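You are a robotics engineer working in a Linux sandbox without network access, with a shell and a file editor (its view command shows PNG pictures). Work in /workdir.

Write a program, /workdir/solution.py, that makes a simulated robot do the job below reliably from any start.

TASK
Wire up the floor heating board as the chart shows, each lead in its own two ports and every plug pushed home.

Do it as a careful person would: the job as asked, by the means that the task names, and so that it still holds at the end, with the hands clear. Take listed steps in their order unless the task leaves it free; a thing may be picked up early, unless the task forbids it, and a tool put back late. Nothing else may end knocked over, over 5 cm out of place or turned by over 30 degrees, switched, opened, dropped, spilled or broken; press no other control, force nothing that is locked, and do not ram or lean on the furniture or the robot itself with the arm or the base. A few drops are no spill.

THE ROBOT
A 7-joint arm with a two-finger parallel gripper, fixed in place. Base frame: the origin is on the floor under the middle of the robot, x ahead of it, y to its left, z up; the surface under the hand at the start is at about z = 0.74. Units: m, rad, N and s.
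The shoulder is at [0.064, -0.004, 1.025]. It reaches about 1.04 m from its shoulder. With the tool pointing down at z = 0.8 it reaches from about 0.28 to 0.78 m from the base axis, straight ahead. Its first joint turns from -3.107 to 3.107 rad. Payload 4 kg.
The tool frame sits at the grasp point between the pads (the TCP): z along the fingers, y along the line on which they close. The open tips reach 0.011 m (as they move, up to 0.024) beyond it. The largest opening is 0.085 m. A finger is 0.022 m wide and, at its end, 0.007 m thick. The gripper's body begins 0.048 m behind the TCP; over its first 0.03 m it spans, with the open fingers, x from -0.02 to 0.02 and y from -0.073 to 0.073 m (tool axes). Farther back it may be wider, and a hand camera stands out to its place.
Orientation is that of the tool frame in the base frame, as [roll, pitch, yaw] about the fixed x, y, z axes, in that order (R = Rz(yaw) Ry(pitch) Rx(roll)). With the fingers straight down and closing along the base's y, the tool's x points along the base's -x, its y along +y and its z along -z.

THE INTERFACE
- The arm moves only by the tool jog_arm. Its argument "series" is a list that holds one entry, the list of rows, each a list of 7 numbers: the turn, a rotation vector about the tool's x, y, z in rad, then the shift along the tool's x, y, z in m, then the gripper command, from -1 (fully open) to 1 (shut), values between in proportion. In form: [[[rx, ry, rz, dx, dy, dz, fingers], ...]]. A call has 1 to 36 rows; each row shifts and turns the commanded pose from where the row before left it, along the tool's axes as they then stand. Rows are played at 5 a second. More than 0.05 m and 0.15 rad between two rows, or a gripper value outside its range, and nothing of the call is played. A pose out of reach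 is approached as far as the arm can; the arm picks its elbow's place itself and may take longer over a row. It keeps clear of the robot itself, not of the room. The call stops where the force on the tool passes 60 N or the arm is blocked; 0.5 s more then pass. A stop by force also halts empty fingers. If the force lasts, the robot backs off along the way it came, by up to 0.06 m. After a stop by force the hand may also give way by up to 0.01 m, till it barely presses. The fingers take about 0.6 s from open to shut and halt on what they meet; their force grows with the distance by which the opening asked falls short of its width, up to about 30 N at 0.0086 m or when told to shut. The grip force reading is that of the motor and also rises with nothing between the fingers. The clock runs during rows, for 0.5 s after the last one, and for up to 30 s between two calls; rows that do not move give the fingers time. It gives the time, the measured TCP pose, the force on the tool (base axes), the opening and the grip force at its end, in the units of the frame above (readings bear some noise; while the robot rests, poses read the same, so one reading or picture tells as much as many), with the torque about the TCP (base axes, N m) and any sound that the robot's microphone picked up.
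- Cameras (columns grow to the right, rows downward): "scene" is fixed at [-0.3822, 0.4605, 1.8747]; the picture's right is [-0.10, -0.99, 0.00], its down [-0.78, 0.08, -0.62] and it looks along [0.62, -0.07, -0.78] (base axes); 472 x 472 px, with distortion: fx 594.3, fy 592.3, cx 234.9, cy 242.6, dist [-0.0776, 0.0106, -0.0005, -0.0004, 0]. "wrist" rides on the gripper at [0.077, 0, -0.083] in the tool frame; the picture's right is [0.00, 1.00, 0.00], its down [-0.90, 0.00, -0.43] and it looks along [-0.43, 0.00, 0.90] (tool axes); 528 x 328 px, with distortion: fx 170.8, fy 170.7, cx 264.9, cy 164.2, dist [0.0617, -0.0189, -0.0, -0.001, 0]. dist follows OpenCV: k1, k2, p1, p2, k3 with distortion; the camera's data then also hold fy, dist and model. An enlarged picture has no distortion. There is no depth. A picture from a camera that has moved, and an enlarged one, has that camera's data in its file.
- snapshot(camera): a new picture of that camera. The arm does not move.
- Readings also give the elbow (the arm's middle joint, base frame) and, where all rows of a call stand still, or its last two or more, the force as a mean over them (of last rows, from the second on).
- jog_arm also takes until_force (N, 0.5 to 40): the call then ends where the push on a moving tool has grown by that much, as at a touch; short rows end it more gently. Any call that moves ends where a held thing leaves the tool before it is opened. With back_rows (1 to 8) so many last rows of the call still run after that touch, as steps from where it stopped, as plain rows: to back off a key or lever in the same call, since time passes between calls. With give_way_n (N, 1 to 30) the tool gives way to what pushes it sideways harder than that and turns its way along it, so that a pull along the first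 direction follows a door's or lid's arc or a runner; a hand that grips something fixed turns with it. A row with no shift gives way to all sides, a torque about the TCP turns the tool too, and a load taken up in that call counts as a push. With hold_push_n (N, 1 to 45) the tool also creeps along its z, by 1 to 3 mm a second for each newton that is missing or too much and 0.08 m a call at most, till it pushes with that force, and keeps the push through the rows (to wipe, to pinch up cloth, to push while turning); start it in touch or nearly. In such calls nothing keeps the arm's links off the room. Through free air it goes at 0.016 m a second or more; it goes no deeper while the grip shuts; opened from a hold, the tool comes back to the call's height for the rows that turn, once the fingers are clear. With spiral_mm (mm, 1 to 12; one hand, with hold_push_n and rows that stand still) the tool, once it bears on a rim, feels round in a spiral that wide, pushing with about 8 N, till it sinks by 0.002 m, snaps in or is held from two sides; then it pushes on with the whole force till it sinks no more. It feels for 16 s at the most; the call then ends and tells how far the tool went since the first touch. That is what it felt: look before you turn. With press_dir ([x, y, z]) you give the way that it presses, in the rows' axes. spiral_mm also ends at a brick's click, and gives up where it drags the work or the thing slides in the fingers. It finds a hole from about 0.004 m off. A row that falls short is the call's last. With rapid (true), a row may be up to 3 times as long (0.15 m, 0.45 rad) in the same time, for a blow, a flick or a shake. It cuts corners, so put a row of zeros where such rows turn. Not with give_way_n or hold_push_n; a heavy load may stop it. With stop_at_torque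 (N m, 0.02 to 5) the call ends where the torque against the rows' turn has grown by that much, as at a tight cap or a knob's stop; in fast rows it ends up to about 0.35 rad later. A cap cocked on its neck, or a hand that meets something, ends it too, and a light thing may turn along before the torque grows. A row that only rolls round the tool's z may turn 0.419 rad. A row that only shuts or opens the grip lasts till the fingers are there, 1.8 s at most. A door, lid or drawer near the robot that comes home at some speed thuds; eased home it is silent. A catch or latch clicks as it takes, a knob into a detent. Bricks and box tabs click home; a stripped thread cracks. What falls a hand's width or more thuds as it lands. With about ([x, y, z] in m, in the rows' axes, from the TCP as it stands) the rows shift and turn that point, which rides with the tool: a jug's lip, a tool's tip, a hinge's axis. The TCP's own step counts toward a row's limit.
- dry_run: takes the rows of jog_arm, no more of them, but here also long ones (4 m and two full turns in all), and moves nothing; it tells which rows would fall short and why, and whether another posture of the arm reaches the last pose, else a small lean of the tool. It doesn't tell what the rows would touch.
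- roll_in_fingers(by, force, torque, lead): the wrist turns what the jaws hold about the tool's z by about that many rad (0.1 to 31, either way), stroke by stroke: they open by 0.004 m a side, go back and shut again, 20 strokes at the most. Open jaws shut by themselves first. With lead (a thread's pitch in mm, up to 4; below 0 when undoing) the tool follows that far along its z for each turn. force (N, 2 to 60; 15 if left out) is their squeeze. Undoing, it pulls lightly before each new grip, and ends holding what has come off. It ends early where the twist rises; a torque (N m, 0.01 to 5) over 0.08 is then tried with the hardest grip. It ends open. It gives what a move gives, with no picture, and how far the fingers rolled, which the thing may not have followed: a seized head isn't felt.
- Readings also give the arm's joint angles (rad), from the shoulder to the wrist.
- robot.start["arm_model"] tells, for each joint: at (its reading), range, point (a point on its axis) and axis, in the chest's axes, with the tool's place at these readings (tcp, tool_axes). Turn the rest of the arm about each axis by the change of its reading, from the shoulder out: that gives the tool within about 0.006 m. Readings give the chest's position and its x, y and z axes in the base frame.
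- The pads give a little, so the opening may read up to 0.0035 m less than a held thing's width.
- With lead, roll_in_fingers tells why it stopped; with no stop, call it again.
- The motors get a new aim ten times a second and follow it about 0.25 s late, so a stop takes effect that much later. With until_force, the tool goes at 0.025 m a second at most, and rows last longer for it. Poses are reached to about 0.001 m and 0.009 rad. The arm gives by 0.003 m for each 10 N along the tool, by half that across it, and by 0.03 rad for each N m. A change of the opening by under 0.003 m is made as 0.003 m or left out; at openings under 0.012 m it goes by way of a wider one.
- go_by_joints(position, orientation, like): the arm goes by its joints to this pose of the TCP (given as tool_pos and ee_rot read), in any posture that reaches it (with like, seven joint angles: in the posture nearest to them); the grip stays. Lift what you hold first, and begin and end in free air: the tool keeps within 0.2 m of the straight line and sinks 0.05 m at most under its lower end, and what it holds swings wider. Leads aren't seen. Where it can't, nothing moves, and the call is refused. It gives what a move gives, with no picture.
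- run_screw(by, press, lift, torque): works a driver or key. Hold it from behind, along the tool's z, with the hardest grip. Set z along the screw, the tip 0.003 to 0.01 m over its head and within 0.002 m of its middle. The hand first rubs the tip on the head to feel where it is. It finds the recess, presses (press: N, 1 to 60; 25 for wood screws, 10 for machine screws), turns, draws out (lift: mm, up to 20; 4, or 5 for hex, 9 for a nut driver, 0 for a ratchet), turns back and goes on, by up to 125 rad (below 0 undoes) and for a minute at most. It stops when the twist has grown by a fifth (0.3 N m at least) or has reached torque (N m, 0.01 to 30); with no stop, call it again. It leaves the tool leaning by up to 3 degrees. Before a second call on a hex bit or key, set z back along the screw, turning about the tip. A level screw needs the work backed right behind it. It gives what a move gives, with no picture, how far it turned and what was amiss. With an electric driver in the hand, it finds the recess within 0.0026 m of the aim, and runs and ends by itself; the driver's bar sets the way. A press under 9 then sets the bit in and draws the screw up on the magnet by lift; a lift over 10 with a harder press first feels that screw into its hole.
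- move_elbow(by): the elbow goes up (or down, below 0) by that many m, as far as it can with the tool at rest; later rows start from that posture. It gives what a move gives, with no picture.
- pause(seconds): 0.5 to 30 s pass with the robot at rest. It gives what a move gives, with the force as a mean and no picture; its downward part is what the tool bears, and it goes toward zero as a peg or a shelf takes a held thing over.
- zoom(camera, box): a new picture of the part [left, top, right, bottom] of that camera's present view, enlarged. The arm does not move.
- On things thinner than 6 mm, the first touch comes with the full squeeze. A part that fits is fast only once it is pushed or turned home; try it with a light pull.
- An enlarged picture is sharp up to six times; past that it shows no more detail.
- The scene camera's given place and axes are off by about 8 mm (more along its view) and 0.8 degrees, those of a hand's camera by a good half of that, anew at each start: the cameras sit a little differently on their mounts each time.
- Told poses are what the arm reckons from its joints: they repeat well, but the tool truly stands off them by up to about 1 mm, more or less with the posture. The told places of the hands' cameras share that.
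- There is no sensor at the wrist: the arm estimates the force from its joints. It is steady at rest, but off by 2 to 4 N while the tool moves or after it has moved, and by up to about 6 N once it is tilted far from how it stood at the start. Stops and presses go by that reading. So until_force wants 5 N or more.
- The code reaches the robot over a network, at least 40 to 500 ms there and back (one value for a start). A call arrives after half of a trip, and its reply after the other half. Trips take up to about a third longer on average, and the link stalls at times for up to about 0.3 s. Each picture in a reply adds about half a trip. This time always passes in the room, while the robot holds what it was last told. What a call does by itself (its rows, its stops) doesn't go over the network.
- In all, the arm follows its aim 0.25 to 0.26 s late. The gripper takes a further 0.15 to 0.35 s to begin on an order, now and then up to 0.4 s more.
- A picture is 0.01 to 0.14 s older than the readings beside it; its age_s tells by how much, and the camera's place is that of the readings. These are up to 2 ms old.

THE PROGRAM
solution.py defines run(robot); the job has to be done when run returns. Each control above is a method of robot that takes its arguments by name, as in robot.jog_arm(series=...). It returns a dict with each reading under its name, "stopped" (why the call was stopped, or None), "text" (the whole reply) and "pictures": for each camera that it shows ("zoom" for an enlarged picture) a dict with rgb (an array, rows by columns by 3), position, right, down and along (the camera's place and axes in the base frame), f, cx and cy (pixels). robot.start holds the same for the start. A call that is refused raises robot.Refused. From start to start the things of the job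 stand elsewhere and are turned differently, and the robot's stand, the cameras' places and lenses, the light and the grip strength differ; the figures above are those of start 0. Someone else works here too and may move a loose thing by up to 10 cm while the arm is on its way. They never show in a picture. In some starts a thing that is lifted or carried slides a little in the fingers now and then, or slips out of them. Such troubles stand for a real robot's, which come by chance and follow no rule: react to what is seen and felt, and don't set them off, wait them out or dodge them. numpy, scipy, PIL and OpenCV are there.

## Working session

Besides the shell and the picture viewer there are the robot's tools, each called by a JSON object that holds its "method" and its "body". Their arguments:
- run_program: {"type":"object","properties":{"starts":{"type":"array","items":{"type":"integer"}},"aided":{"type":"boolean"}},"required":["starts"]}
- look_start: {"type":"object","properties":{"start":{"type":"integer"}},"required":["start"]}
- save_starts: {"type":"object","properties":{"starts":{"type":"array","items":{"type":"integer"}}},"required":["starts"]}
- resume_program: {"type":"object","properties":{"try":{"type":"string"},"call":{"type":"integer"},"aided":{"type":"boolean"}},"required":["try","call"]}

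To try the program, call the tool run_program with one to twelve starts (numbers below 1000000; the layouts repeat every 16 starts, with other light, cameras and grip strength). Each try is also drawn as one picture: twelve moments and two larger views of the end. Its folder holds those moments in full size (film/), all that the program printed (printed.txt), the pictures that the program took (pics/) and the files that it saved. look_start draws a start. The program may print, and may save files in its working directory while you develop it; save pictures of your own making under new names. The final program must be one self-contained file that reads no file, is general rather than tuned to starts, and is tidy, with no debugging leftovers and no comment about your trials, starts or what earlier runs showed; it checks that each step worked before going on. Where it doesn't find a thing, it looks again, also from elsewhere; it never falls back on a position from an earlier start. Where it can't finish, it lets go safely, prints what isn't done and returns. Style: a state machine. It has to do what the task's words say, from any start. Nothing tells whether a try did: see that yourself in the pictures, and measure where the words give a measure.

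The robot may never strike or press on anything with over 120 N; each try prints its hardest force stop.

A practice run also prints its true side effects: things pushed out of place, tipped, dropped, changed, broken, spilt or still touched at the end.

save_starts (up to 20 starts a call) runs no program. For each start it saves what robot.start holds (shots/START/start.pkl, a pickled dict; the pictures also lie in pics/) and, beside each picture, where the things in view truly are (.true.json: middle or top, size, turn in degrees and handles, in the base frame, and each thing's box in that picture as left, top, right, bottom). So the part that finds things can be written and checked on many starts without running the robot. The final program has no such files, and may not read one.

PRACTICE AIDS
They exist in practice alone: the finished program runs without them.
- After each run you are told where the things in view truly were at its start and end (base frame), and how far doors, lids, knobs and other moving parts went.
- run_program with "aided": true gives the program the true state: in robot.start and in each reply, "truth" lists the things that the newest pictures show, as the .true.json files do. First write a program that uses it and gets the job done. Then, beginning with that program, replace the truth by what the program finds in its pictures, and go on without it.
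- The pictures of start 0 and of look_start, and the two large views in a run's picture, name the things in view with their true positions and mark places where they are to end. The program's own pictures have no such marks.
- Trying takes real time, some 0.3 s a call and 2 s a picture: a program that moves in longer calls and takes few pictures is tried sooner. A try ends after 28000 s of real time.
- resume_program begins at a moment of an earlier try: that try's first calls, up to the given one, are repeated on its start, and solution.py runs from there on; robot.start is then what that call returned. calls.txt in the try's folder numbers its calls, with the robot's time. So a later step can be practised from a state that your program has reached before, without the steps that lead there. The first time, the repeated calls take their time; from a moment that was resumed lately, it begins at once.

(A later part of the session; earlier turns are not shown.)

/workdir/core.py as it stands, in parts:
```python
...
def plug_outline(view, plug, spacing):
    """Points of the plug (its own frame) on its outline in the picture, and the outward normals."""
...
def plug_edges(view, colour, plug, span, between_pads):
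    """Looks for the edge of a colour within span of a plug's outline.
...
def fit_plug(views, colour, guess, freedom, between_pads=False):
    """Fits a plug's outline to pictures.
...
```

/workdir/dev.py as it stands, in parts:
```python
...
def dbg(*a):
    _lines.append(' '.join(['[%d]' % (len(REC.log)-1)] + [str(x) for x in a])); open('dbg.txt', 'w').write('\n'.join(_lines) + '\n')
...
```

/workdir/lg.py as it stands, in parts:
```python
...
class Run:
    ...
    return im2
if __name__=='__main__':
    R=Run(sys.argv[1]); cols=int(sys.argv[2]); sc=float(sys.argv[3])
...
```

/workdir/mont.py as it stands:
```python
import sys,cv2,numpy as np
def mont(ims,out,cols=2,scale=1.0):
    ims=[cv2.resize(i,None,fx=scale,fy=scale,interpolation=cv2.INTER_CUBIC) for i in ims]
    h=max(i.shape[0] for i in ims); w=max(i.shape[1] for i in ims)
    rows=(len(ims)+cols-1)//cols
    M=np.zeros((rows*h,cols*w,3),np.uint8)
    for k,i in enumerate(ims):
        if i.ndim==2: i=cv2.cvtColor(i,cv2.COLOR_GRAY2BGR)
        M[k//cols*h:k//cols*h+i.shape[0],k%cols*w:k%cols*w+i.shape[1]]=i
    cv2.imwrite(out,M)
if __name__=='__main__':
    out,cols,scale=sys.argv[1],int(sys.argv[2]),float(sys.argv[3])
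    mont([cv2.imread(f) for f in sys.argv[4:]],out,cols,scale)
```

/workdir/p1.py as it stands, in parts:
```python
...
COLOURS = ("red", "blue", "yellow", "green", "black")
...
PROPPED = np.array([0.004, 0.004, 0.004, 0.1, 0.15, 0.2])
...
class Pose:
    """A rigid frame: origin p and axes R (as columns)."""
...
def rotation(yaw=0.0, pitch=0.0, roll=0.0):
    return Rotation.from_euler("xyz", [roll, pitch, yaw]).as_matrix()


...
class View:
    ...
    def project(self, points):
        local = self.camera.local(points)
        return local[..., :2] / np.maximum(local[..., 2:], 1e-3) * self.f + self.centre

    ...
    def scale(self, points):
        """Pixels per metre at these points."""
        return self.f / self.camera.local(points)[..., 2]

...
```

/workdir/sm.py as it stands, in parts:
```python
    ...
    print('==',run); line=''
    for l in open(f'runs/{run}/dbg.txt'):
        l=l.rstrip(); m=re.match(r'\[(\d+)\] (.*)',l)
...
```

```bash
        lean = next((lean for lean in GRASP_LEANS if hand.reaches(holding(seat(self.board, self.port, -0.02), lean))), GRASP_LEANS[-1])
        tool = holding(self.plug, lean).shifted(-0.002 * self.board.R[:, 0])
        hand.move(*(with_tips_at(tool, self.board.p[2] + height) for height in (TRAVEL_HEIGHT, CARRY_HEIGHT)), step=0.03)
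        hand.true_up()
        if hand.move(tool, step=0.01, guard=8):
            hand.move(gap=0.0, rest=2, loaded=True)
            if self.held():
                self.grip = hand.pose.inverse() @ self.plug
                self.press((hand.aim @ self.grip).p - self.plug.p)
        return State.RELEASE

    def check_all(self):
        self.tries["check"] += 1
        for ports in ((9, 8), (7, 6), (5, 4, 3), (2, 1, 0)):
            middle = self.board([-BODY_LENGTH / 2, PORT_Y[list(ports)].mean(), 0.0])
            view = self.look_at(middle, self.board.heading, 0.15, 0.24, 0.0, 2.8)
            for colour, port in itertools.product(COLOURS, ports):
                if port in self.wiring[colour] and port in self.home:
                    out = self.stands_out(view, colour, port)
                    if (out is None or out > 0.0018) and self.tries["check"] <= 6:
                        self.home.remove(port)
                        self.colour, self.port = colour, port
                        return State.CHECK_PLUG
        return State.WITHDRAW

    def withdraw(self):
        hand = self.hand
        hand.move(gap=GRASP_GAP)
        self.rise(LOOKOUT_Z - 0.1)
        if not self.wiring:
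            print("Not done: the board or its chart could not be made out; no lead was moved.")
            return State.DONE
        hand.move(Pose(hand.aim.p - 0.1 * self.board.R[:, 0], hand.aim.R))
        missing = [colour for colour in COLOURS if self.open_ports(colour)]
        print("Not done: no plug is home in a port of these leads: " + ", ".join(missing) if missing else "All ten plugs are home.")
        return State.DONE


def run(robot):
    Job(robot).run()
E
cat >> dev.py <<'E'
def dbg_truth(job, expected):
    for t in REC.log[-1][2].get('truth') or []:
        if t['name'] == job.colour + ' plug' and np.linalg.norm(np.array(t['centre']) - expected.p) < 0.02:
            dbg('*T', (expected.local(t['centre']) * 1000).round(1), t.get('tilt'), t.get('foot_top_z'))
E
sed -i 's/p5.py >/p5.py p6.py >/' mk.sh; ./mk.sh
sed -i "s/elif t.startswith('plug'): .*/elif t.startswith('plug'): pass/" sm.py
python - <<'E'
s=open('/workdir/sm.py').read()
s=s.replace("""line+=' hov '+t.split(']')[1].split()[1][:4]+' L'+t.split()[-1]""","""v=[float(x) for x in re.findall(r'-?\\d+\\.\\d*(?:e-?\\d+)?',t)]; line+=' hov z%.1f p%.2f s%.2f'%tuple(v[2:5])""")
s=s.replace("'GRASP',","'PICK_UP',").replace("elif t.startswith('gap'): line+=' g'+t.split()[1][3:]","elif t.startswith('gap'): line+='' if t.split()[1].startswith('0.016') or t.split()[1].startswith('0.0159') else ' g'+t.split()[1]")
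s=s.replace("elif t.startswith('*'): line+=' '+t","elif t.startswith('*entry [0. 0.] lvl 1.5 L 0.2 0.0'): pass\n        elif t.startswith('*'): line+=' '+t")
open('/workdir/sm.py','w').write(s)
E
python - <<'E'
from lg import *
import time
core.dbg=print
W={'red':[0,3],'blue':[1,5],'yellow':[2,4],'green':[7,8],'black':[6,9]}
ims=[]
for run,i,j,colour,home,port in (('009_start2',219,221,'red',{1,5,2,4,6,7,8,9},0),('009_start3',123,125,'black',{1,5,7,8},9),('009_start3',146,None,'black',{1,5,7,8,9},6),('009_start1',52,54,'yellow',{2},4),('009_start2',268,270,'red',{1,5,2,4,6,7,8,9,3},0),('009_start2',230,232,'red',{1,5,2,4,6,7,8,9},0)):
    R=Run(run)
    class Rb: start=R.L[0][2]
    J=Job(Rb); J.board=R.board; J.wiring=W; J.home=home; J.colour=colour; v=J.top_view=R.V[i]
    c=Pose(v.hit(np.array([264,164]),UP*0.748,UP),v.tool.R@rotation(0,np.pi))
    t0=time.time()
    tb=J.map_table(v,c,(0.22,0.22)); pl=J.loose_plugs(tb,colour); print(run,i,[(round(s,2),R.board.local(p.p)[:2],round(np.degrees(wrap(p.heading-R.board.heading)))) for s,p in pl])
    J.plug=min((p for s,p in pl),key=lambda p:np.linalg.norm(p.p-c.p))
    if j:
        q,s=fit_plug([v,R.V[j]],colour,J.plug,PROPPED); print('  two',J.plug.local(q.p)*1000,q.pitch,s); J.plug=q
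    g=J.plan_grasp(J.plug,port); print('  ',g is not None,time.time()-t0)
    maps=[J.map_table(v,J.plug,(0.22,0.22),l) for l in (0.008,0.026,0.044)]
    A=Surroundings(maps,J.plug,colour,[c for c in COLOURS if len(J.open_ports(c))<2])
    im=v.rectify(maps[0].grid)[...,::-1].astype(np.uint8).copy(); im2=im.copy(); im2[A.unseen]=80; im2[A.flat]=(255,255,0); im2[A.bulky]=(0,128,255); im2[A.raised]=(255,0,255)
    if g is None:
        for pc in cord_places(J.map_table(v,J.plug,(0.26,0.26)),colour,J.plug):
            cv2.circle(im,maps[0].grid.cells(pc.p).astype(int),1,(255,255,255),-1); print('  cord',J.plan_grasp(at_height(pc,J.table+0.008)) is not None)
    else:
        e=maps[0].grid.cells(J.plug.p+g.entry).astype(int); cv2.rectangle(im2,(e[0]-20,e[1]-7),(e[0]+20,e[1]+15),(255,255,255),1)
    ims+=[im,im2]
mont(ims,'v/a.png',6,1.15)
E
```

```text
009_start2 219 [(np.float64(0.88), array([-0.125,  0.079]), 37), (np.float64(0.65), array([-0.162,  0.13 ]), 16)]
  two [ 0.212 -0.083 -0.627] -0.04074006158308509 0.6588235294117647
*entry [35. -0.] lvl 1.5 L 0.2 0.0
   True 0.4079325199127197
009_start3 123 [(np.float64(0.75), array([-0.086, -0.19 ]), -12)]
  two [ 0.381 -0.203  0.303] -0.07917737732105362 0.7543859649122807
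*entry [  0. -26.] lvl 1.5 L 0.2 0.0
   True 0.2533442974090576
009_start3 146 [(np.float64(0.79), array([-0.059, -0.088]), 33)]
*entry [ 4. 17.] lvl 1.5 L 0.28 0.0
   True 0.16516971588134766
009_start1 52 [(np.float64(0.99), array([-0.064, -0.113]), -52)]
  two [ 0.945 -0.109 -1.088] -0.14810131639055846 0.9025974025974026
*entry [-26.  -0.] lvl 1.5 L 0.2 0.0
   True 0.2399146556854248
009_start2 268 [(np.float64(0.93), array([-0.061,  0.31 ]), 31)]
  two [-0.81   0.142  3.883] 0.31161007476864383 0.9767441860465116
*entry [0. 0.] lvl 5.3 L 0.2 0.0
   True 0.24429082870483398
009_start2 230 [(np.float64(1.0), array([-0.085,  0.194]), 19), (np.float64(0.42), array([-0.105,  0.106]), 15)]
  two [ 0.509 -0.139  0.548] -0.11688820824145225 0.821917808219178
*entry [21.  0.] lvl 1.5 L 0.2 0.0
   True 0.37462401390075684
```

View /workdir/v/a.png

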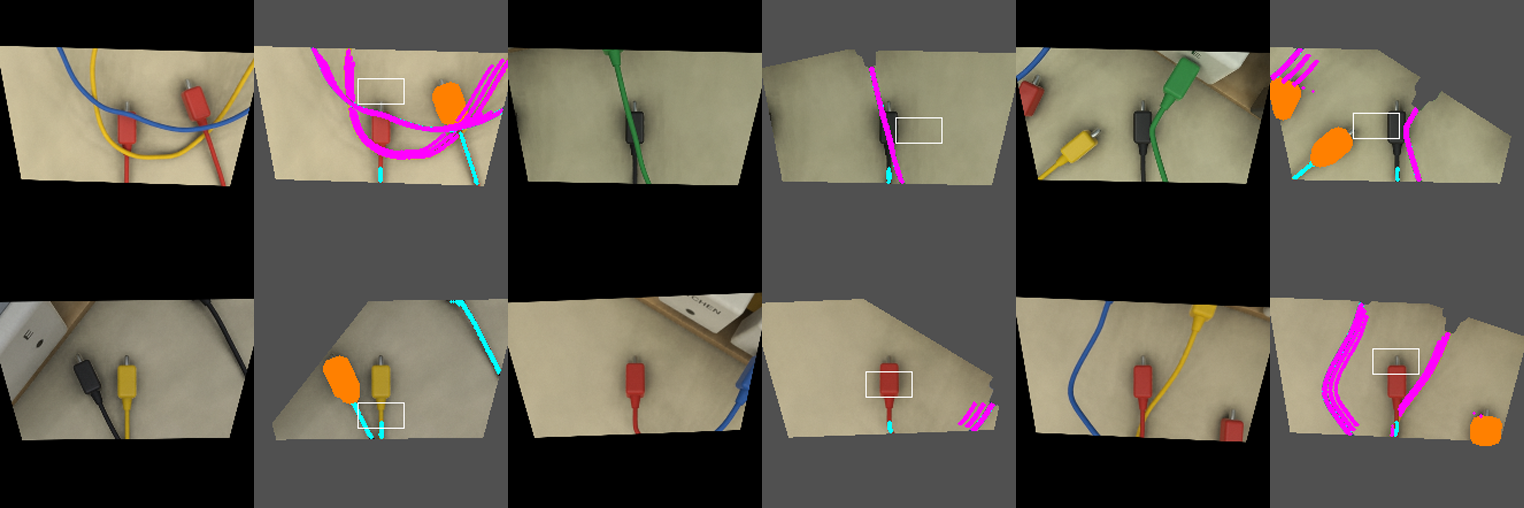

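```bash
cd /workdir; cat > cal.py <<'E'
from lg import *
import re
data=[]
for run in ('009_start0','009_start1','009_start2'):
    R=Run(run); txt=open(f'runs/{run}/dbg.txt').read()
    for m in re.finditer(r'\[(\d+)\] plug \[(.*?)\] (\S+) crowd (\d+)\n\[\d+\] -- GRASP (\w+).*\n\[(\d+)\] hover',txt):
        i,p,yaw,cr,c,j=m.groups()
        if int(cr)>0 or (run=='009_start2' and int(i)>215): continue
        data.append((c,[R.V[int(i)],R.V[int(j)]],Pose(np.array(p.split(),float),rotation(np.radians(float(yaw)+90)))))
print(len(data))
def report():
    rows=[];P=[]
    for c,vs,g in data:
        q,s=fit_plug(vs,c,g,np.array([.005,.005,.003,.002,.002,.2]))
        r,s2=fit_plug(vs,c,q,PROPPED); P.append((COLOURS.index(c),q.p[2]*1000-748,r.p[2]*1000-748,r.pitch,s,s2))
        for k,v in enumerate(vs):
            pts,n,e,_=plug_edges(v,c,q,0.001,False)
            err=-((v.project(q(pts))-e)*n).sum(1)/v.scale(q.p)*1000
            rows+=[(k,*(p*1000),x) for p,x in zip(pts,err)]
    rows=np.array(rows);P=np.array(P)
    for c in range(5): print(COLOURS[c],P[P[:,0]==c][:,1:].mean(0),P[P[:,0]==c][:,1:].std(0))
    for k in (0,1):
        a=rows[rows[:,0]==k]; x,y,e=a[:,1],abs(a[:,2]),a[:,4]
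        print(k,{n:round(float(np.median(e[m])),2) for n,m in dict(front=(x>11)&(y<5),fcorner=(x>11.5)&(y>5.5),side=(abs(x)<10),rcorner=(x<-11.2)&(x>-13.9)&(y>5.5),b1=(x<-14.1)&(x>-17),b2=(x<-17)&(x>-20.5),b3=(x<-20.5)&(x>-23.9),bend=x<-23.9).items() if m.any()})
if __name__=='__main__':
    report()
    ims=[]
    for c,vs,g in data[::6]:
        q,s=fit_plug(vs,c,g,np.array([.005,.005,.003,.002,.002,.2]))
        for v in vs:
            u=v.project(q([-.004,0,0])).astype(int); x0,y0=max(u[0]-60,0),max(u[1]-100,0)
            im=cv2.resize(v.rgb[y0:y0+200,x0:x0+120,::-1].astype(np.uint8),None,fx=3,fy=3,interpolation=cv2.INTER_CUBIC)
            for p in v.project(q(plug_outline(v,q,3)[0])): cv2.circle(im,((p-[x0,y0]+.5)*3).astype(int),1,(255,0,255),-1)
            ims.append(im)
    mont(ims[:4],'v/a.png',4,1)
E
python cal.py
```

```text
25
red [-0.616 -1.651 -0.131  0.867  0.892] [0.313 0.208 0.006 0.179 0.072]
blue [-0.598 -1.482 -0.117  0.818  0.877] [0.451 0.47  0.068 0.049 0.057]
yellow [-0.92  -2.143 -0.162  0.935  0.908] [0.434 0.498 0.018 0.05  0.022]
green [-1.256 -2.081 -0.123  0.944  0.941] [0.519 0.335 0.051 0.059 0.035]
black [-0.756 -1.672 -0.109  0.781  0.79 ] [0.404 0.478 0.059 0.124 0.058]
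0 {'front': -0.28, 'fcorner': -0.3, 'side': -0.18, 'rcorner': -0.17, 'b1': -0.37, 'b2': -0.32, 'b3': -0.26, 'bend': -0.4}
1 {'front': 0.06, 'fcorner': 0.0, 'side': -0.09, 'rcorner': -0.04, 'b2': -0.2, 'b3': -0.16, 'bend': -0.1}
```

View /workdir/v/a.png

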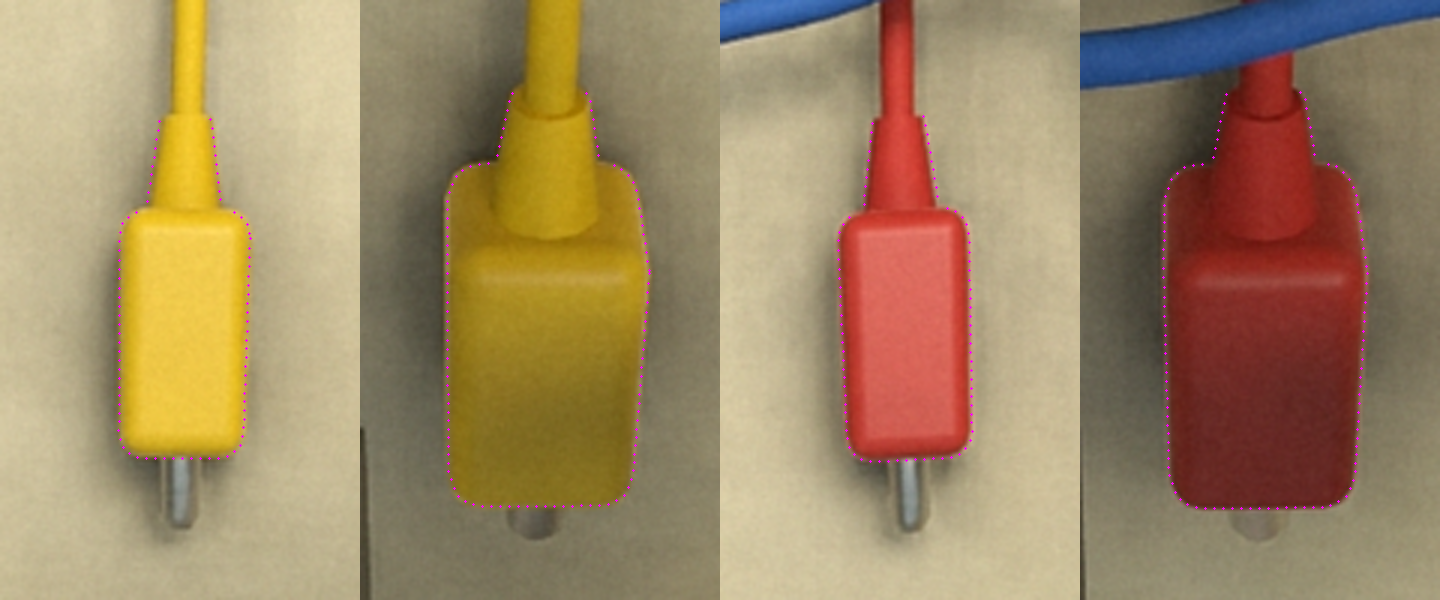

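```bash
cd /workdir; ls; wc -l p*.py dev.py; cat p1.py
```

```text
ba0.py
ba8.pkl
c1.py
cal.py
core.py
dev.py
lay.py
lg.py
lib0.py
mk.sh
mont.py
p1.py
p2.py
p3.py
p4.py
p5.py
p6.py
pics
runs
shots
sm.py
solution.py
start0
t1.py
t2.py
t3.py
t4.py
t5.py
v
  253 p1.py
  176 p2.py
  100 p3.py
  164 p4.py
  146 p5.py
  444 p6.py
   33 dev.py
 1316 total
"""Wires the floor heating board as its chart shows.

The program is a state machine (class Job).  It finds the board, measures its ports (which also
calibrates the hand camera), reads the chart and the port labels, and then takes one plug after
another to its port, checking every step by sight and by touch.
"""
import itertools
from collections import Counter
from dataclasses import dataclass
from enum import Enum, auto
from functools import cached_property

import cv2
import numpy as np
from scipy.optimize import least_squares, linear_sum_assignment
from scipy.spatial.transform import Rotation

UP = np.array([0.0, 0.0, 1.0])

# The board.  Its frame has the origin in the middle port, x into the board, y to the left, z up.
PORT_Y = np.array([0.300, 0.235, 0.170, 0.092, 0.046, 0.0, -0.046, -0.092, -0.187, -0.297])
BOX_PORTS = (3, 4, 5, 6, 7)
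DEVICE_PORTS = (0, 1, 2, 8, 9)
PORT_HEIGHT = 0.046
PORT_RADIUS = 0.0034
LABEL_HEIGHT = 0.0225
CAP_X, CAP_Z = 0.047, 0.050
BOARD_FRONT, BOARD_HALF_LENGTH, BOARD_TOP = -0.012, 0.37, 0.060
TABLE_Z = 0.74

# A plug.  Its frame has the origin in the middle of the body and x along the pin.
BODY_LENGTH, BODY_WIDTH, BODY_ROUNDING = 0.028, 0.016, 0.003
BOOT_LENGTH, BOOT_RADII = 0.010, (0.0048, 0.0031)
PIN_LENGTH = 0.010
CORD_RADIUS, CORD_LENGTH = 0.002, 0.36
COLOURS = ("red", "blue", "yellow", "green", "black")

# The hand and the arm.
MAX_GAP = 0.085
FINGER_REACH = 0.024
FINGER_WIDTH, FINGER_THICKNESS = 0.022, 0.007
CAMERA_IN_TOOL = np.array([0.077, 0.0, -0.083])

# How the work is done.  Heights are those over the ports, levels those over the table.
LOOKOUT_Z = 1.12
TRAVEL_HEIGHT, CARRY_HEIGHT = 0.100, 0.026
LOW_LEVEL, OVER_CORD_LEVEL, OVER_PLUG_LEVEL, HOVER_LEVEL = 0.0015, 0.005, 0.018, 0.058
GRASP_GAP, GRIP_BEHIND = 0.026, 0.004
GRASP_LEANS = (0.2, 0.28, 0.36, 0.44, 0.52)
WIDEST_TURN = 1.75
AIM_BACK = 0.030
HARDEST_PUSH = 46.0
TRIES_PER_LEAD = 12

# How far a plug may be off its expected pose: shifts along, and turns about, its own axes.
LYING = np.array([0.005, 0.005, 0.0003, 0.02, 0.01, 0.2])
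PROPPED = np.array([0.004, 0.004, 0.004, 0.1, 0.15, 0.2])
IN_HAND = np.array([0.003, 0.002, 0.002, 0.01, 0.1, 0.01])
IN_PORT = np.array([0.005, 0.001, 0.0003, 0.02, 0.01, 0.02])


# ---------------------------------------------------------------- geometry

@dataclass
class Pose:
    """A rigid frame: origin p and axes R (as columns)."""
    p: np.ndarray
    R: np.ndarray

    def __call__(self, points):
        return np.asarray(points, float) @ self.R.T + self.p

    def __matmul__(self, other):
        return Pose(self(other.p), self.R @ other.R)

    def local(self, points):
        return (np.asarray(points, float) - self.p) @ self.R

    def inverse(self):
        return Pose(-self.p @ self.R, self.R.T)

    def shifted(self, by):
        return Pose(self.p + by, self.R)

    @property
    def heading(self):
        return np.arctan2(self.R[1, 0], self.R[0, 0])

    @property
    def pitch(self):
        return -np.arcsin(self.R[2, 0])


def rotation(yaw=0.0, pitch=0.0, roll=0.0):
    return Rotation.from_euler("xyz", [roll, pitch, yaw]).as_matrix()


def hand_axes(heading, lean=0.0, roll=0.0):
    """Fingers down and the camera looking along heading; lean points the fingers ahead."""
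    return rotation(heading, 0.0, roll) @ rotation(0.0, np.pi - lean)


def wrap(angle):
    return (angle + np.pi) % (2 * np.pi) - np.pi


def angle_between(A, B):
    return Rotation.from_matrix(A.T @ B).magnitude()


def disc(diameter):
    size = int(diameter) // 2 * 2 + 1
    return cv2.getStructuringElement(cv2.MORPH_ELLIPSE, (size, size))


def blobs(mask, least=1):
    """The connected parts of a mask, each as an array of (column, row)."""
    count, labels, stats, _ = cv2.connectedComponentsWithStats(mask.astype(np.uint8))
    found = []
    for i in range(1, count):
        x, y, w, h, area = stats[i]
        if area >= least:
            rows, columns = np.nonzero(labels[y:y + h, x:x + w] == i)
            found.append(np.column_stack([columns + x, rows + y]).astype(np.float32))
    return found


class Grid:
    """A raster on a plane: columns run along across, rows along down."""

    def __init__(self, centre, across, down, size, cell):
        self.across, self.down, self.cell = across, down, cell
        self.columns, self.rows = (int(round(s / cell)) + 1 for s in size)
        self.corner = centre - cell * (across * (self.columns - 1) + down * (self.rows - 1)) / 2

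    def point(self, cells):
        cells = np.asarray(cells, float)
        return self.corner + self.cell * (cells[..., :1] * self.across + cells[..., 1:] * self.down)

    def cells(self, points):
        offset = (np.asarray(points) - self.corner) / self.cell
        return np.stack([offset @ self.across, offset @ self.down], -1)

    def points(self):
        return self.point(np.stack(np.meshgrid(np.arange(self.columns), np.arange(self.rows)), -1))


# ---------------------------------------------------------------- cameras

class View:
    """An undistorted picture with its camera; mount is the camera's offset from its told pose."""

    def __init__(self, picture, mount=None, tool=None):
        self.f, self.centre = picture["f"], np.array([picture["cx"], picture["cy"]])
        self.rgb = np.asarray(picture["rgb"], np.float32)
        if "dist" in picture:
            told = np.array([[self.f, 0, self.centre[0]], [0, picture["fy"], self.centre[1]], [0, 0, 1]])
            ideal = told.copy()
            ideal[1, 1] = self.f
            self.rgb = cv2.undistort(self.rgb, told, np.asarray(picture["dist"], float), None, ideal)
        axes = np.column_stack([picture["right"], picture["down"], picture["along"]])
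        self.told = Pose(np.asarray(picture["position"], float), Rotation.from_matrix(axes).as_matrix())
        self.tool = tool
        self.set_mount(mount)

    def set_mount(self, mount):
        self.camera = self.told if mount is None else self.told @ mount

    def project(self, points):
        local = self.camera.local(points)
        return local[..., :2] / np.maximum(local[..., 2:], 1e-3) * self.f + self.centre

    def hit(self, pixels, origin, normal):
        """Where the rays of these pixels meet a plane."""
        flat = (np.asarray(pixels, float) - self.centre) / self.f
        rays = np.concatenate([flat, np.ones_like(flat[..., :1])], -1) @ self.camera.R.T
        return self.camera.p + rays * ((origin - self.camera.p) @ normal / (rays @ normal))[..., None]

    def scale(self, points):
        """Pixels per metre at these points."""
        return self.f / self.camera.local(points)[..., 2]

    def holds(self, pixels, margin=0):
        rows, columns = self.rgb.shape[:2]
        u, v = pixels[..., 0], pixels[..., 1]
        return (u >= margin) & (v >= margin) & (u <= columns - 1 - margin) & (v <= rows - 1 - margin)

    def rectify(self, grid):
        return sample(self.rgb, self.project(grid.points()))

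    @cached_property
    def table_colour(self):
        """The prevailing colour among the light pixels of a pale, warm hue."""
        pixels = self.rgb[::3, ::3].reshape(-1, 3)
        r, g, b = np.log(pixels + 6.0).T
        pale = (np.abs(r - g - 0.06) < 0.14) & (np.abs(g - b - 0.2) < 0.25) & (g > np.log(60))
        return bright_colour(pixels[pale] if pale.sum() > 200 else pixels)

    @cached_property
    def masks(self):
        return {colour: mask.astype(np.float32) for colour, mask in colour_masks(self.rgb, self.table_colour).items()}


def sample(image, pixels):
    pixels = np.clip(pixels, -1e4, 1e4).astype(np.float32)
    return cv2.remap(image, pixels[..., 0], pixels[..., 1], cv2.INTER_LINEAR)


def colour_masks(rgb, reference):
    """A mask for each lead colour; reference is the colour of the table or of white paper."""
    r, g, b = np.moveaxis(np.log((rgb + 6.0) / (reference + 6.0)), -1, 0)
    brightest = np.maximum(np.maximum(r, g), b)
    masks = {
        "red": (r - g > 0.6) & (r - b > 0.45) & (b - g > -0.3),
        "blue": (b - r > 0.6) & (b - g > 0.22),
        "yellow": (g - b > 0.6) & (r - g < 0.55) & (r - g > -0.1),
        "green": (g - r > 0.45) & (g - b > 0.1),
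    }
    masks = {name: mask & (brightest > -1.7) for name, mask in masks.items()}
    masks["black"] = (r - np.clip(b - r, 0, 0.25) < -0.82) & ~np.any(list(masks.values()), axis=0)
    return masks


def bright_colour(rgb):
    """The prevailing colour of the lighter part of a picture."""
    pixels = rgb.reshape(-1, 3)
    light = pixels.sum(1)
    return np.median(pixels[light >= np.percentile(light, 55)], axis=0)


# ---------------------------------------------------------------- the board

def find_board(view):
    """A rough pose of the board, from the row of three round blue actuator caps, or None."""
    level = UP * (TABLE_Z + PORT_HEIGHT + CAP_Z)
    r, g, b = np.moveaxis(np.log((view.rgb + 6.0) / (bright_colour(view.rgb) + 6.0)), -1, 0)
    caps = []
    for pixels in blobs((b - r > 0.58) & (b - g > 0.15) & (b > -1.2), least=8):
        points = view.hit(pixels, level, UP)
        spread = 4 * np.sqrt(np.linalg.eigvalsh(np.cov(points[:, :2].T)).clip(0))
        if spread[0] > 0.011 and spread[1] < 0.036 and view.scale(points[0]) > 0:
            caps.append(points.mean(0))
    pitch = PORT_Y[0] - PORT_Y[1]
    best, least = None, 0.014
    for first, middle, last in itertools.permutations(caps, 3):
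        span = np.linalg.norm(first - last)
        left = (first - last) / span
        ahead = np.cross(left, UP)
        misfit = abs(span - 2 * pitch) + np.linalg.norm(first + last - 2 * middle)
        if misfit < least and ahead @ middle > 0:
            origin = (first + middle + last) / 3 - CAP_X * ahead - PORT_Y[1] * left - CAP_Z * UP
            best, least = Pose(origin, np.column_stack([ahead, left, UP])), misfit
    return best
```

```bash
cd /workdir; cat p2.py p3.py
```

```text
def face_grid(board, y, z, size, cell):
    """A raster on the plane of the ports, upright as seen from the front."""
    return Grid(board([0.0, y, z]), -board.R[:, 1], -UP, size, cell)


def port_likeness(view, grid, ring):
    """How much each cell looks like a port: a dark dot or, on a dark face, a light ring."""
    half = int(0.0065 / grid.cell)
    radius = np.hypot(*np.mgrid[-half:half + 1, -half:half + 1]) * grid.cell
    if ring:
        template = np.exp(-0.5 * ((radius - 0.0037) / 0.0004) ** 2)
    else:
        template = np.clip((radius - PORT_RADIUS) / grid.cell + 0.5, 0, 1)
    blur = 0.7 / (view.scale(grid.point([grid.columns / 2, grid.rows / 2])) * grid.cell)
    template = cv2.GaussianBlur(template.astype(np.float32), (0, 0), max(blur, 0.5))
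    likeness = cv2.matchTemplate(view.rectify(grid).mean(2), template, cv2.TM_CCOEFF_NORMED)
    return np.pad(likeness, half, constant_values=-1)


def spot_port(view, board, index, within):
    """The point on the plane of the ports at which this picture shows a port, or None."""
    grid = face_grid(board, PORT_Y[index], 0.0, (2 * within + 0.014,) * 2, 0.00025)
    if view.scale(board([0, PORT_Y[index], 0])) <= 0:
        return None
    for ring, needed in ((False, 0.85), (True, 0.7)):
        likeness = port_likeness(view, grid, ring)
        _, best, _, (column, row) = cv2.minMaxLoc(likeness)
        near = likeness[row - 1:row + 2, column - 1:column + 2]
        if best > needed and near.min() > 0:
            bend = [2 * best - near[1, 0] - near[1, 2], 2 * best - near[0, 1] - near[2, 1]]
            slope = [near[1, 2] - near[1, 0], near[2, 1] - near[0, 1]]
            point = grid.point([column, row] + np.divide(slope, 2 * np.maximum(bend, 1e-6)))
            if view.holds(view.project(point), 0.006 * view.scale(point)):
                return point
    return None


def match_port_row(view, rough):
    """Finds the row of ports near a rough board pose; gives the board's pose, or None."""
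    grid = face_grid(rough, 0.0, 0.0, (0.84, 0.16), 0.0006)
    likeness = port_likeness(view, grid, ring=False)
    rows, columns = np.nonzero((likeness > 0.72) & (likeness == cv2.dilate(likeness, disc(15))))
    pixels = view.project(grid.point(np.column_stack([columns, rows])))
    dots = rough.local(view.hit(pixels[view.holds(pixels, 4)], rough.p, UP))[:, :2] @ [1, 1j]
    best, most = None, 6
    for a, b in itertools.permutations(dots, 2):
        for i, j in itertools.combinations(range(len(PORT_Y)), 2):
            turn = (a - b) / (1j * (PORT_Y[i] - PORT_Y[j]))
            if j - i < 4 or abs(abs(turn) - 1) > 0.07 or abs(np.angle(turn)) > 0.3:
                continue
            expected = a + 1j * turn * (PORT_Y - PORT_Y[i])
            votes = np.clip(1 - (np.abs(expected[:, None] - dots).min(1) / 0.005) ** 2, 0, 1).sum()
            if votes > most:
                origin = a - 1j * turn * PORT_Y[i]
                best, most = Pose(np.array([origin.real, origin.imag, 0]), rotation(np.angle(turn))), votes
    return None if best is None else rough @ best


def adjust(board, sightings):
    """Fits the board's pose and the hand camera's mount to sightings (view, port index, pixel).

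    Gives the board, the mount and the typical misfit in metres."""
    def unpack(x):
        return (Pose(board.p + x[:3], rotation(board.heading + x[3])),
                Pose(x[4:7], Rotation.from_rotvec(x[7:10]).as_matrix()))

    def misfits(x):
        fitted, mount = unpack(x)
        errors = []
        for view, index, pixel in sightings:
            view.set_mount(mount)
            port = fitted([0, PORT_Y[index], 0])
            errors.append((view.project(port) - pixel) / view.scale(port) / 0.0003)
        height = (fitted.p[2] - TABLE_Z - PORT_HEIGHT) / 0.0004
        return np.concatenate(errors + [x[4:7] / 0.01, x[7:10] / 0.02, [height]])

    fit = least_squares(misfits, np.zeros(10), loss="soft_l1", f_scale=2.0, x_scale=0.001)
    return *unpack(fit.x), 0.0003 * np.median(np.abs(misfits(fit.x)[:-7]))


# ---------------------------------------------------------------- the robot

class Hand:
    """Moves the tool by poses in the base frame and takes pictures with its camera."""

    def __init__(self, robot):
        self.robot, self.reply, self.gap = robot, robot.start, MAX_GAP
        self.aim = self.pose
        self.lens = robot.start["pictures"]["wrist"]
        self.mount = None
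        self.camera_in_tool = self.pose.inverse() @ View(self.lens).told
        model = robot.start["arm_model"]
        shoulder, elbow, wrist = (np.array(model["point"][i]) for i in (1, 3, 5))
        self.shoulder = np.array(robot.start["chest position"]) + shoulder
        self.arm_length = np.linalg.norm(elbow - shoulder) + np.linalg.norm(wrist - elbow)
        self.hand_length = np.linalg.norm(np.array(model["tcp"]) - wrist)

    @property
    def pose(self):
        axes = Rotation.from_euler("xyz", self.reply["ee_rot"]).as_matrix()
        return Pose(np.array(self.reply["tool_pos"], float), axes)

    @property
    def force(self):
        return np.array(self.reply.get("mean force", self.reply["force"]), float)

    def reaches(self, pose):
        wrist = pose([0, 0, -self.hand_length])
        return np.linalg.norm(wrist - self.shoulder) < 0.955 * self.arm_length

    def stand(self, tool_point, target, heading, lean=0.0, more_lean=0.5):
        """The least tilted pose within reach that brings a point of the tool to a target."""
        tilts = itertools.product(np.arange(0, more_lean + 0.01, 0.04), np.arange(-0.36, 0.37, 0.04))
        for extra, roll in sorted(tilts, key=lambda tilt: tilt[0] ** 2 + 4 * tilt[1] ** 2):
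            axes = hand_axes(heading, lean + extra, roll)
            pose = Pose(target - axes @ tool_point, axes)
            if self.reaches(pose):
                return pose
        return None

    def move(self, *poses, gap=None, step=0.04, rest=1, guard=None, loaded=False):
        """Goes through the poses in straight lines; tells whether it got to the end.

        guard is the growth of force at which it stops; loaded says that the arm may be pressing."""
        self.gap = self.gap if gap is None else gap
        grip = 1 - 2 * self.gap / MAX_GAP
        rows = []
        for goal in poses:
            shift = goal.p - self.aim.p
            turn = Rotation.from_matrix(self.aim.R.T @ goal.R).as_rotvec()
            count = int(max(np.linalg.norm(shift) / step, np.linalg.norm(turn) / 0.13)) + 1
            for i in range(count):
                axes = self.aim.R @ Rotation.from_rotvec(turn * i / count).as_matrix()
                rows.append([*turn / count, *shift @ axes / count, grip])
            self.aim = goal
        rows = np.array(rows + [[0, 0, 0, 0, 0, 0, grip]] * rest, float).tolist()
        options = {} if guard is None else {"until_force": guard}
        for first in range(0, len(rows), 36):
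            self.reply = self.robot.jog_arm(series=[rows[first:first + 36]], **options)
            if self.reply["stopped"]:
                self.aim = self.pose
                return False
        off, turned = np.linalg.norm(self.pose.p - self.aim.p), angle_between(self.pose.R, self.aim.R)
        if not loaded and (off > 0.004 or turned > 0.015):
            self.aim = self.pose
        return loaded or (off < 0.015 and turned < 0.05)

    def true_up(self):
        """At rest in free air: the next move also takes out what the arm stands off its aim."""
        self.aim = Pose(self.pose.p, self.aim.R)

    def free_the_wrist(self, goal):
        """Takes the posture in which the last joint is mid-range while the camera looks outward."""
        joints = list(self.reply["joint angles"])
        like = joints[:4] + [-2.8, -abs(joints[5]), 0.0]
        orientation = Rotation.from_matrix(goal.R).as_euler("xyz")
        self.reply = self.robot.go_by_joints(position=goal.p.tolist(), orientation=orientation.tolist(), like=like)
        self.aim = self.pose

    def look(self, target, zoom):
        """An enlarged picture around a point of the base frame."""
        camera = self.pose @ self.camera_in_tool
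        local = (camera if self.mount is None else camera @ self.mount).local(target)
        size = np.array(self.lens["rgb"].shape[1::-1], float)
        centre = local[:2] / local[2] * self.lens["f"] + [self.lens["cx"], self.lens["cy"]]
        corner = np.clip(centre - size / zoom / 2, 0, size - size / zoom)
        box = [int(round(v)) for v in (*corner, *(corner + size / zoom))]
        reply = self.robot.zoom(camera="wrist", box=box)
        return View(reply["pictures"]["zoom"], self.mount, self.pose)


def sight(distance, angle):
    """The point of the tool frame at this distance from the camera and this angle ahead of z."""
    return CAMERA_IN_TOOL + distance * np.array([-np.sin(angle), 0.0, np.cos(angle)])


# ---------------------------------------------------------------- reading

def lettering(grey, widest_gap):
    """The writing in the middle of a patch, cut to its outline, light on dark; or None."""
    ink = np.abs(grey - np.median(grey))
    rows, columns = ink.shape
    middle = ink[:, columns * 3 // 8:columns * 5 // 8]
    ink = np.clip(ink / max(np.percentile(middle, 98), 1.0), 0, 1)
    mask = np.zeros(ink.shape, np.uint8)
    for part in blobs(ink > 0.5, least=6):
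        x, _, width, height = cv2.boundingRect(part)
        if x > 0 and x + width < columns and rows / 4 < height < rows:
            mask[tuple(part.astype(int).T[::-1])] = 1
    words = blobs(cv2.dilate(mask, np.ones((3, widest_gap), np.uint8)))
    if not words:
        return None
    left, top, width, height = cv2.boundingRect(max(words, key=len))
    x, y, width, height = cv2.boundingRect(mask[top:top + height, left:left + width])
    return ink[top + y:top + y + height, left + x:left + x + width]


def read_label(view, board, index):
    """The writing above a port."""
    width = 0.024 if index in BOX_PORTS else 0.064
    grid = face_grid(board, PORT_Y[index], LABEL_HEIGHT, (width, 0.014), 0.00025)
    return lettering(view.rectify(grid).mean(2), 13)


def writing_likeness(a, b):
    """Near 1 where two cut-out writings say the same, whatever their size and weight."""
    aspects = [w.shape[1] / w.shape[0] for w in (a, b)]
    size = (int(24 * np.mean(aspects)), 24)
    a, b = (cv2.GaussianBlur(np.pad(cv2.resize(w, size, interpolation=cv2.INTER_AREA), 2), (0, 0), 1.2)
            for w in (a, b))
    return np.corrcoef(a.ravel(), b.ravel())[0, 1] - 0.3 * abs(np.log(aspects[0] / aspects[1]))


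def pair_writings(these, those):
    """For each of these, the index of the same writing among those; None if in doubt."""
    if any(w is None for w in these + those):
        return None
    likeness = np.array([[writing_likeness(a, b) for b in those] for a in these])
    rows, columns = linear_sum_assignment(likeness, maximize=True)
    totals = sorted(likeness[rows, order].sum() for order in itertools.permutations(columns))
    sure = likeness[rows, columns].min() > 0.55 and totals[-1] - totals[-2] > 0.2
    return columns if sure else None


def chart_bars(view, board):
    """The two ends (device side first) of each coloured bar of the chart, in pixels."""
    masks = colour_masks(view.rgb, bright_colour(view.rgb))
    bars = {}
    for colour in COLOURS[:4]:
        for pixels in sorted(blobs(masks[colour], least=60), key=len, reverse=True):
            centre = pixels.mean(0)
            axis = np.linalg.svd(pixels - centre, full_matrices=False)[2]
            along, across = ((pixels - centre) @ axis.T).T
            ends = np.array([pixels[along < along.min() + 0.11 * np.ptp(along)].mean(0),
                             pixels[along > along.max() - 0.11 * np.ptp(along)].mean(0)])
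            places = board.local(view.hit(ends, board.p + 0.08 * UP, UP))
            if 5 < np.ptp(along) / (np.ptp(across) + 1) < 14 and places[:, 0].min() > 0.1:
                bars[colour] = ends[np.argsort(-places[:, 1])]
                break
    return bars


def read_chart(view, board):
    """The rows of the chart as {colour: (device name, socket letter)}, or None."""
    bars = chart_bars(view, board)
    if len(bars) < 4:
        return None
    across = sum(right - left for left, right in bars.values())
    order = sorted(bars, key=lambda colour: bars[colour].mean(0) @ [-across[1], across[0]])
    length, pitch = 200, 50
    sheet = np.stack(np.meshgrid(np.arange(-190.0, 270), np.arange(5.0 * pitch) - 25), -1)
    for black_row in range(5):
        colours = order[:black_row] + ["black"] + order[black_row:]
        drawn = np.array([[x, pitch * colours.index(c)] for c in order for x in (0, length)], float)
        seen = np.concatenate([bars[c] for c in order]).astype(float)
        to_picture, _ = cv2.findHomography(drawn, seen)
        if to_picture is None or np.abs(cv2.perspectiveTransform(drawn[None], to_picture)[0] - seen).max() > 3:
            continue
        pixels = cv2.perspectiveTransform(sheet, to_picture)
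        lines = sample(view.rgb, pixels).mean(2).reshape(5, pitch, -1)
        black_bar = lines[black_row, 24:27, 190:190 + length]
        if view.holds(pixels).all() and np.percentile(black_bar, 90) < 0.55 * np.median(lines):
            return {colour: (lettering(line[2:37, :175], 17), lettering(line[:39, 410:], 3))
                    for colour, line in zip(colours, lines)}
    return None


def wiring_plan(chart, labels):
    """The two ports of each colour, or None if the chart's words can't be told apart."""
    devices, sockets = (pair_writings([chart[colour][side] for colour in COLOURS], [labels[i] for i in ports])
                        for side, ports in enumerate((DEVICE_PORTS, BOX_PORTS)))
    if devices is None or sockets is None:
        return None
    return {colour: sorted((DEVICE_PORTS[d], BOX_PORTS[s])) for colour, d, s in zip(COLOURS, devices, sockets)}
```

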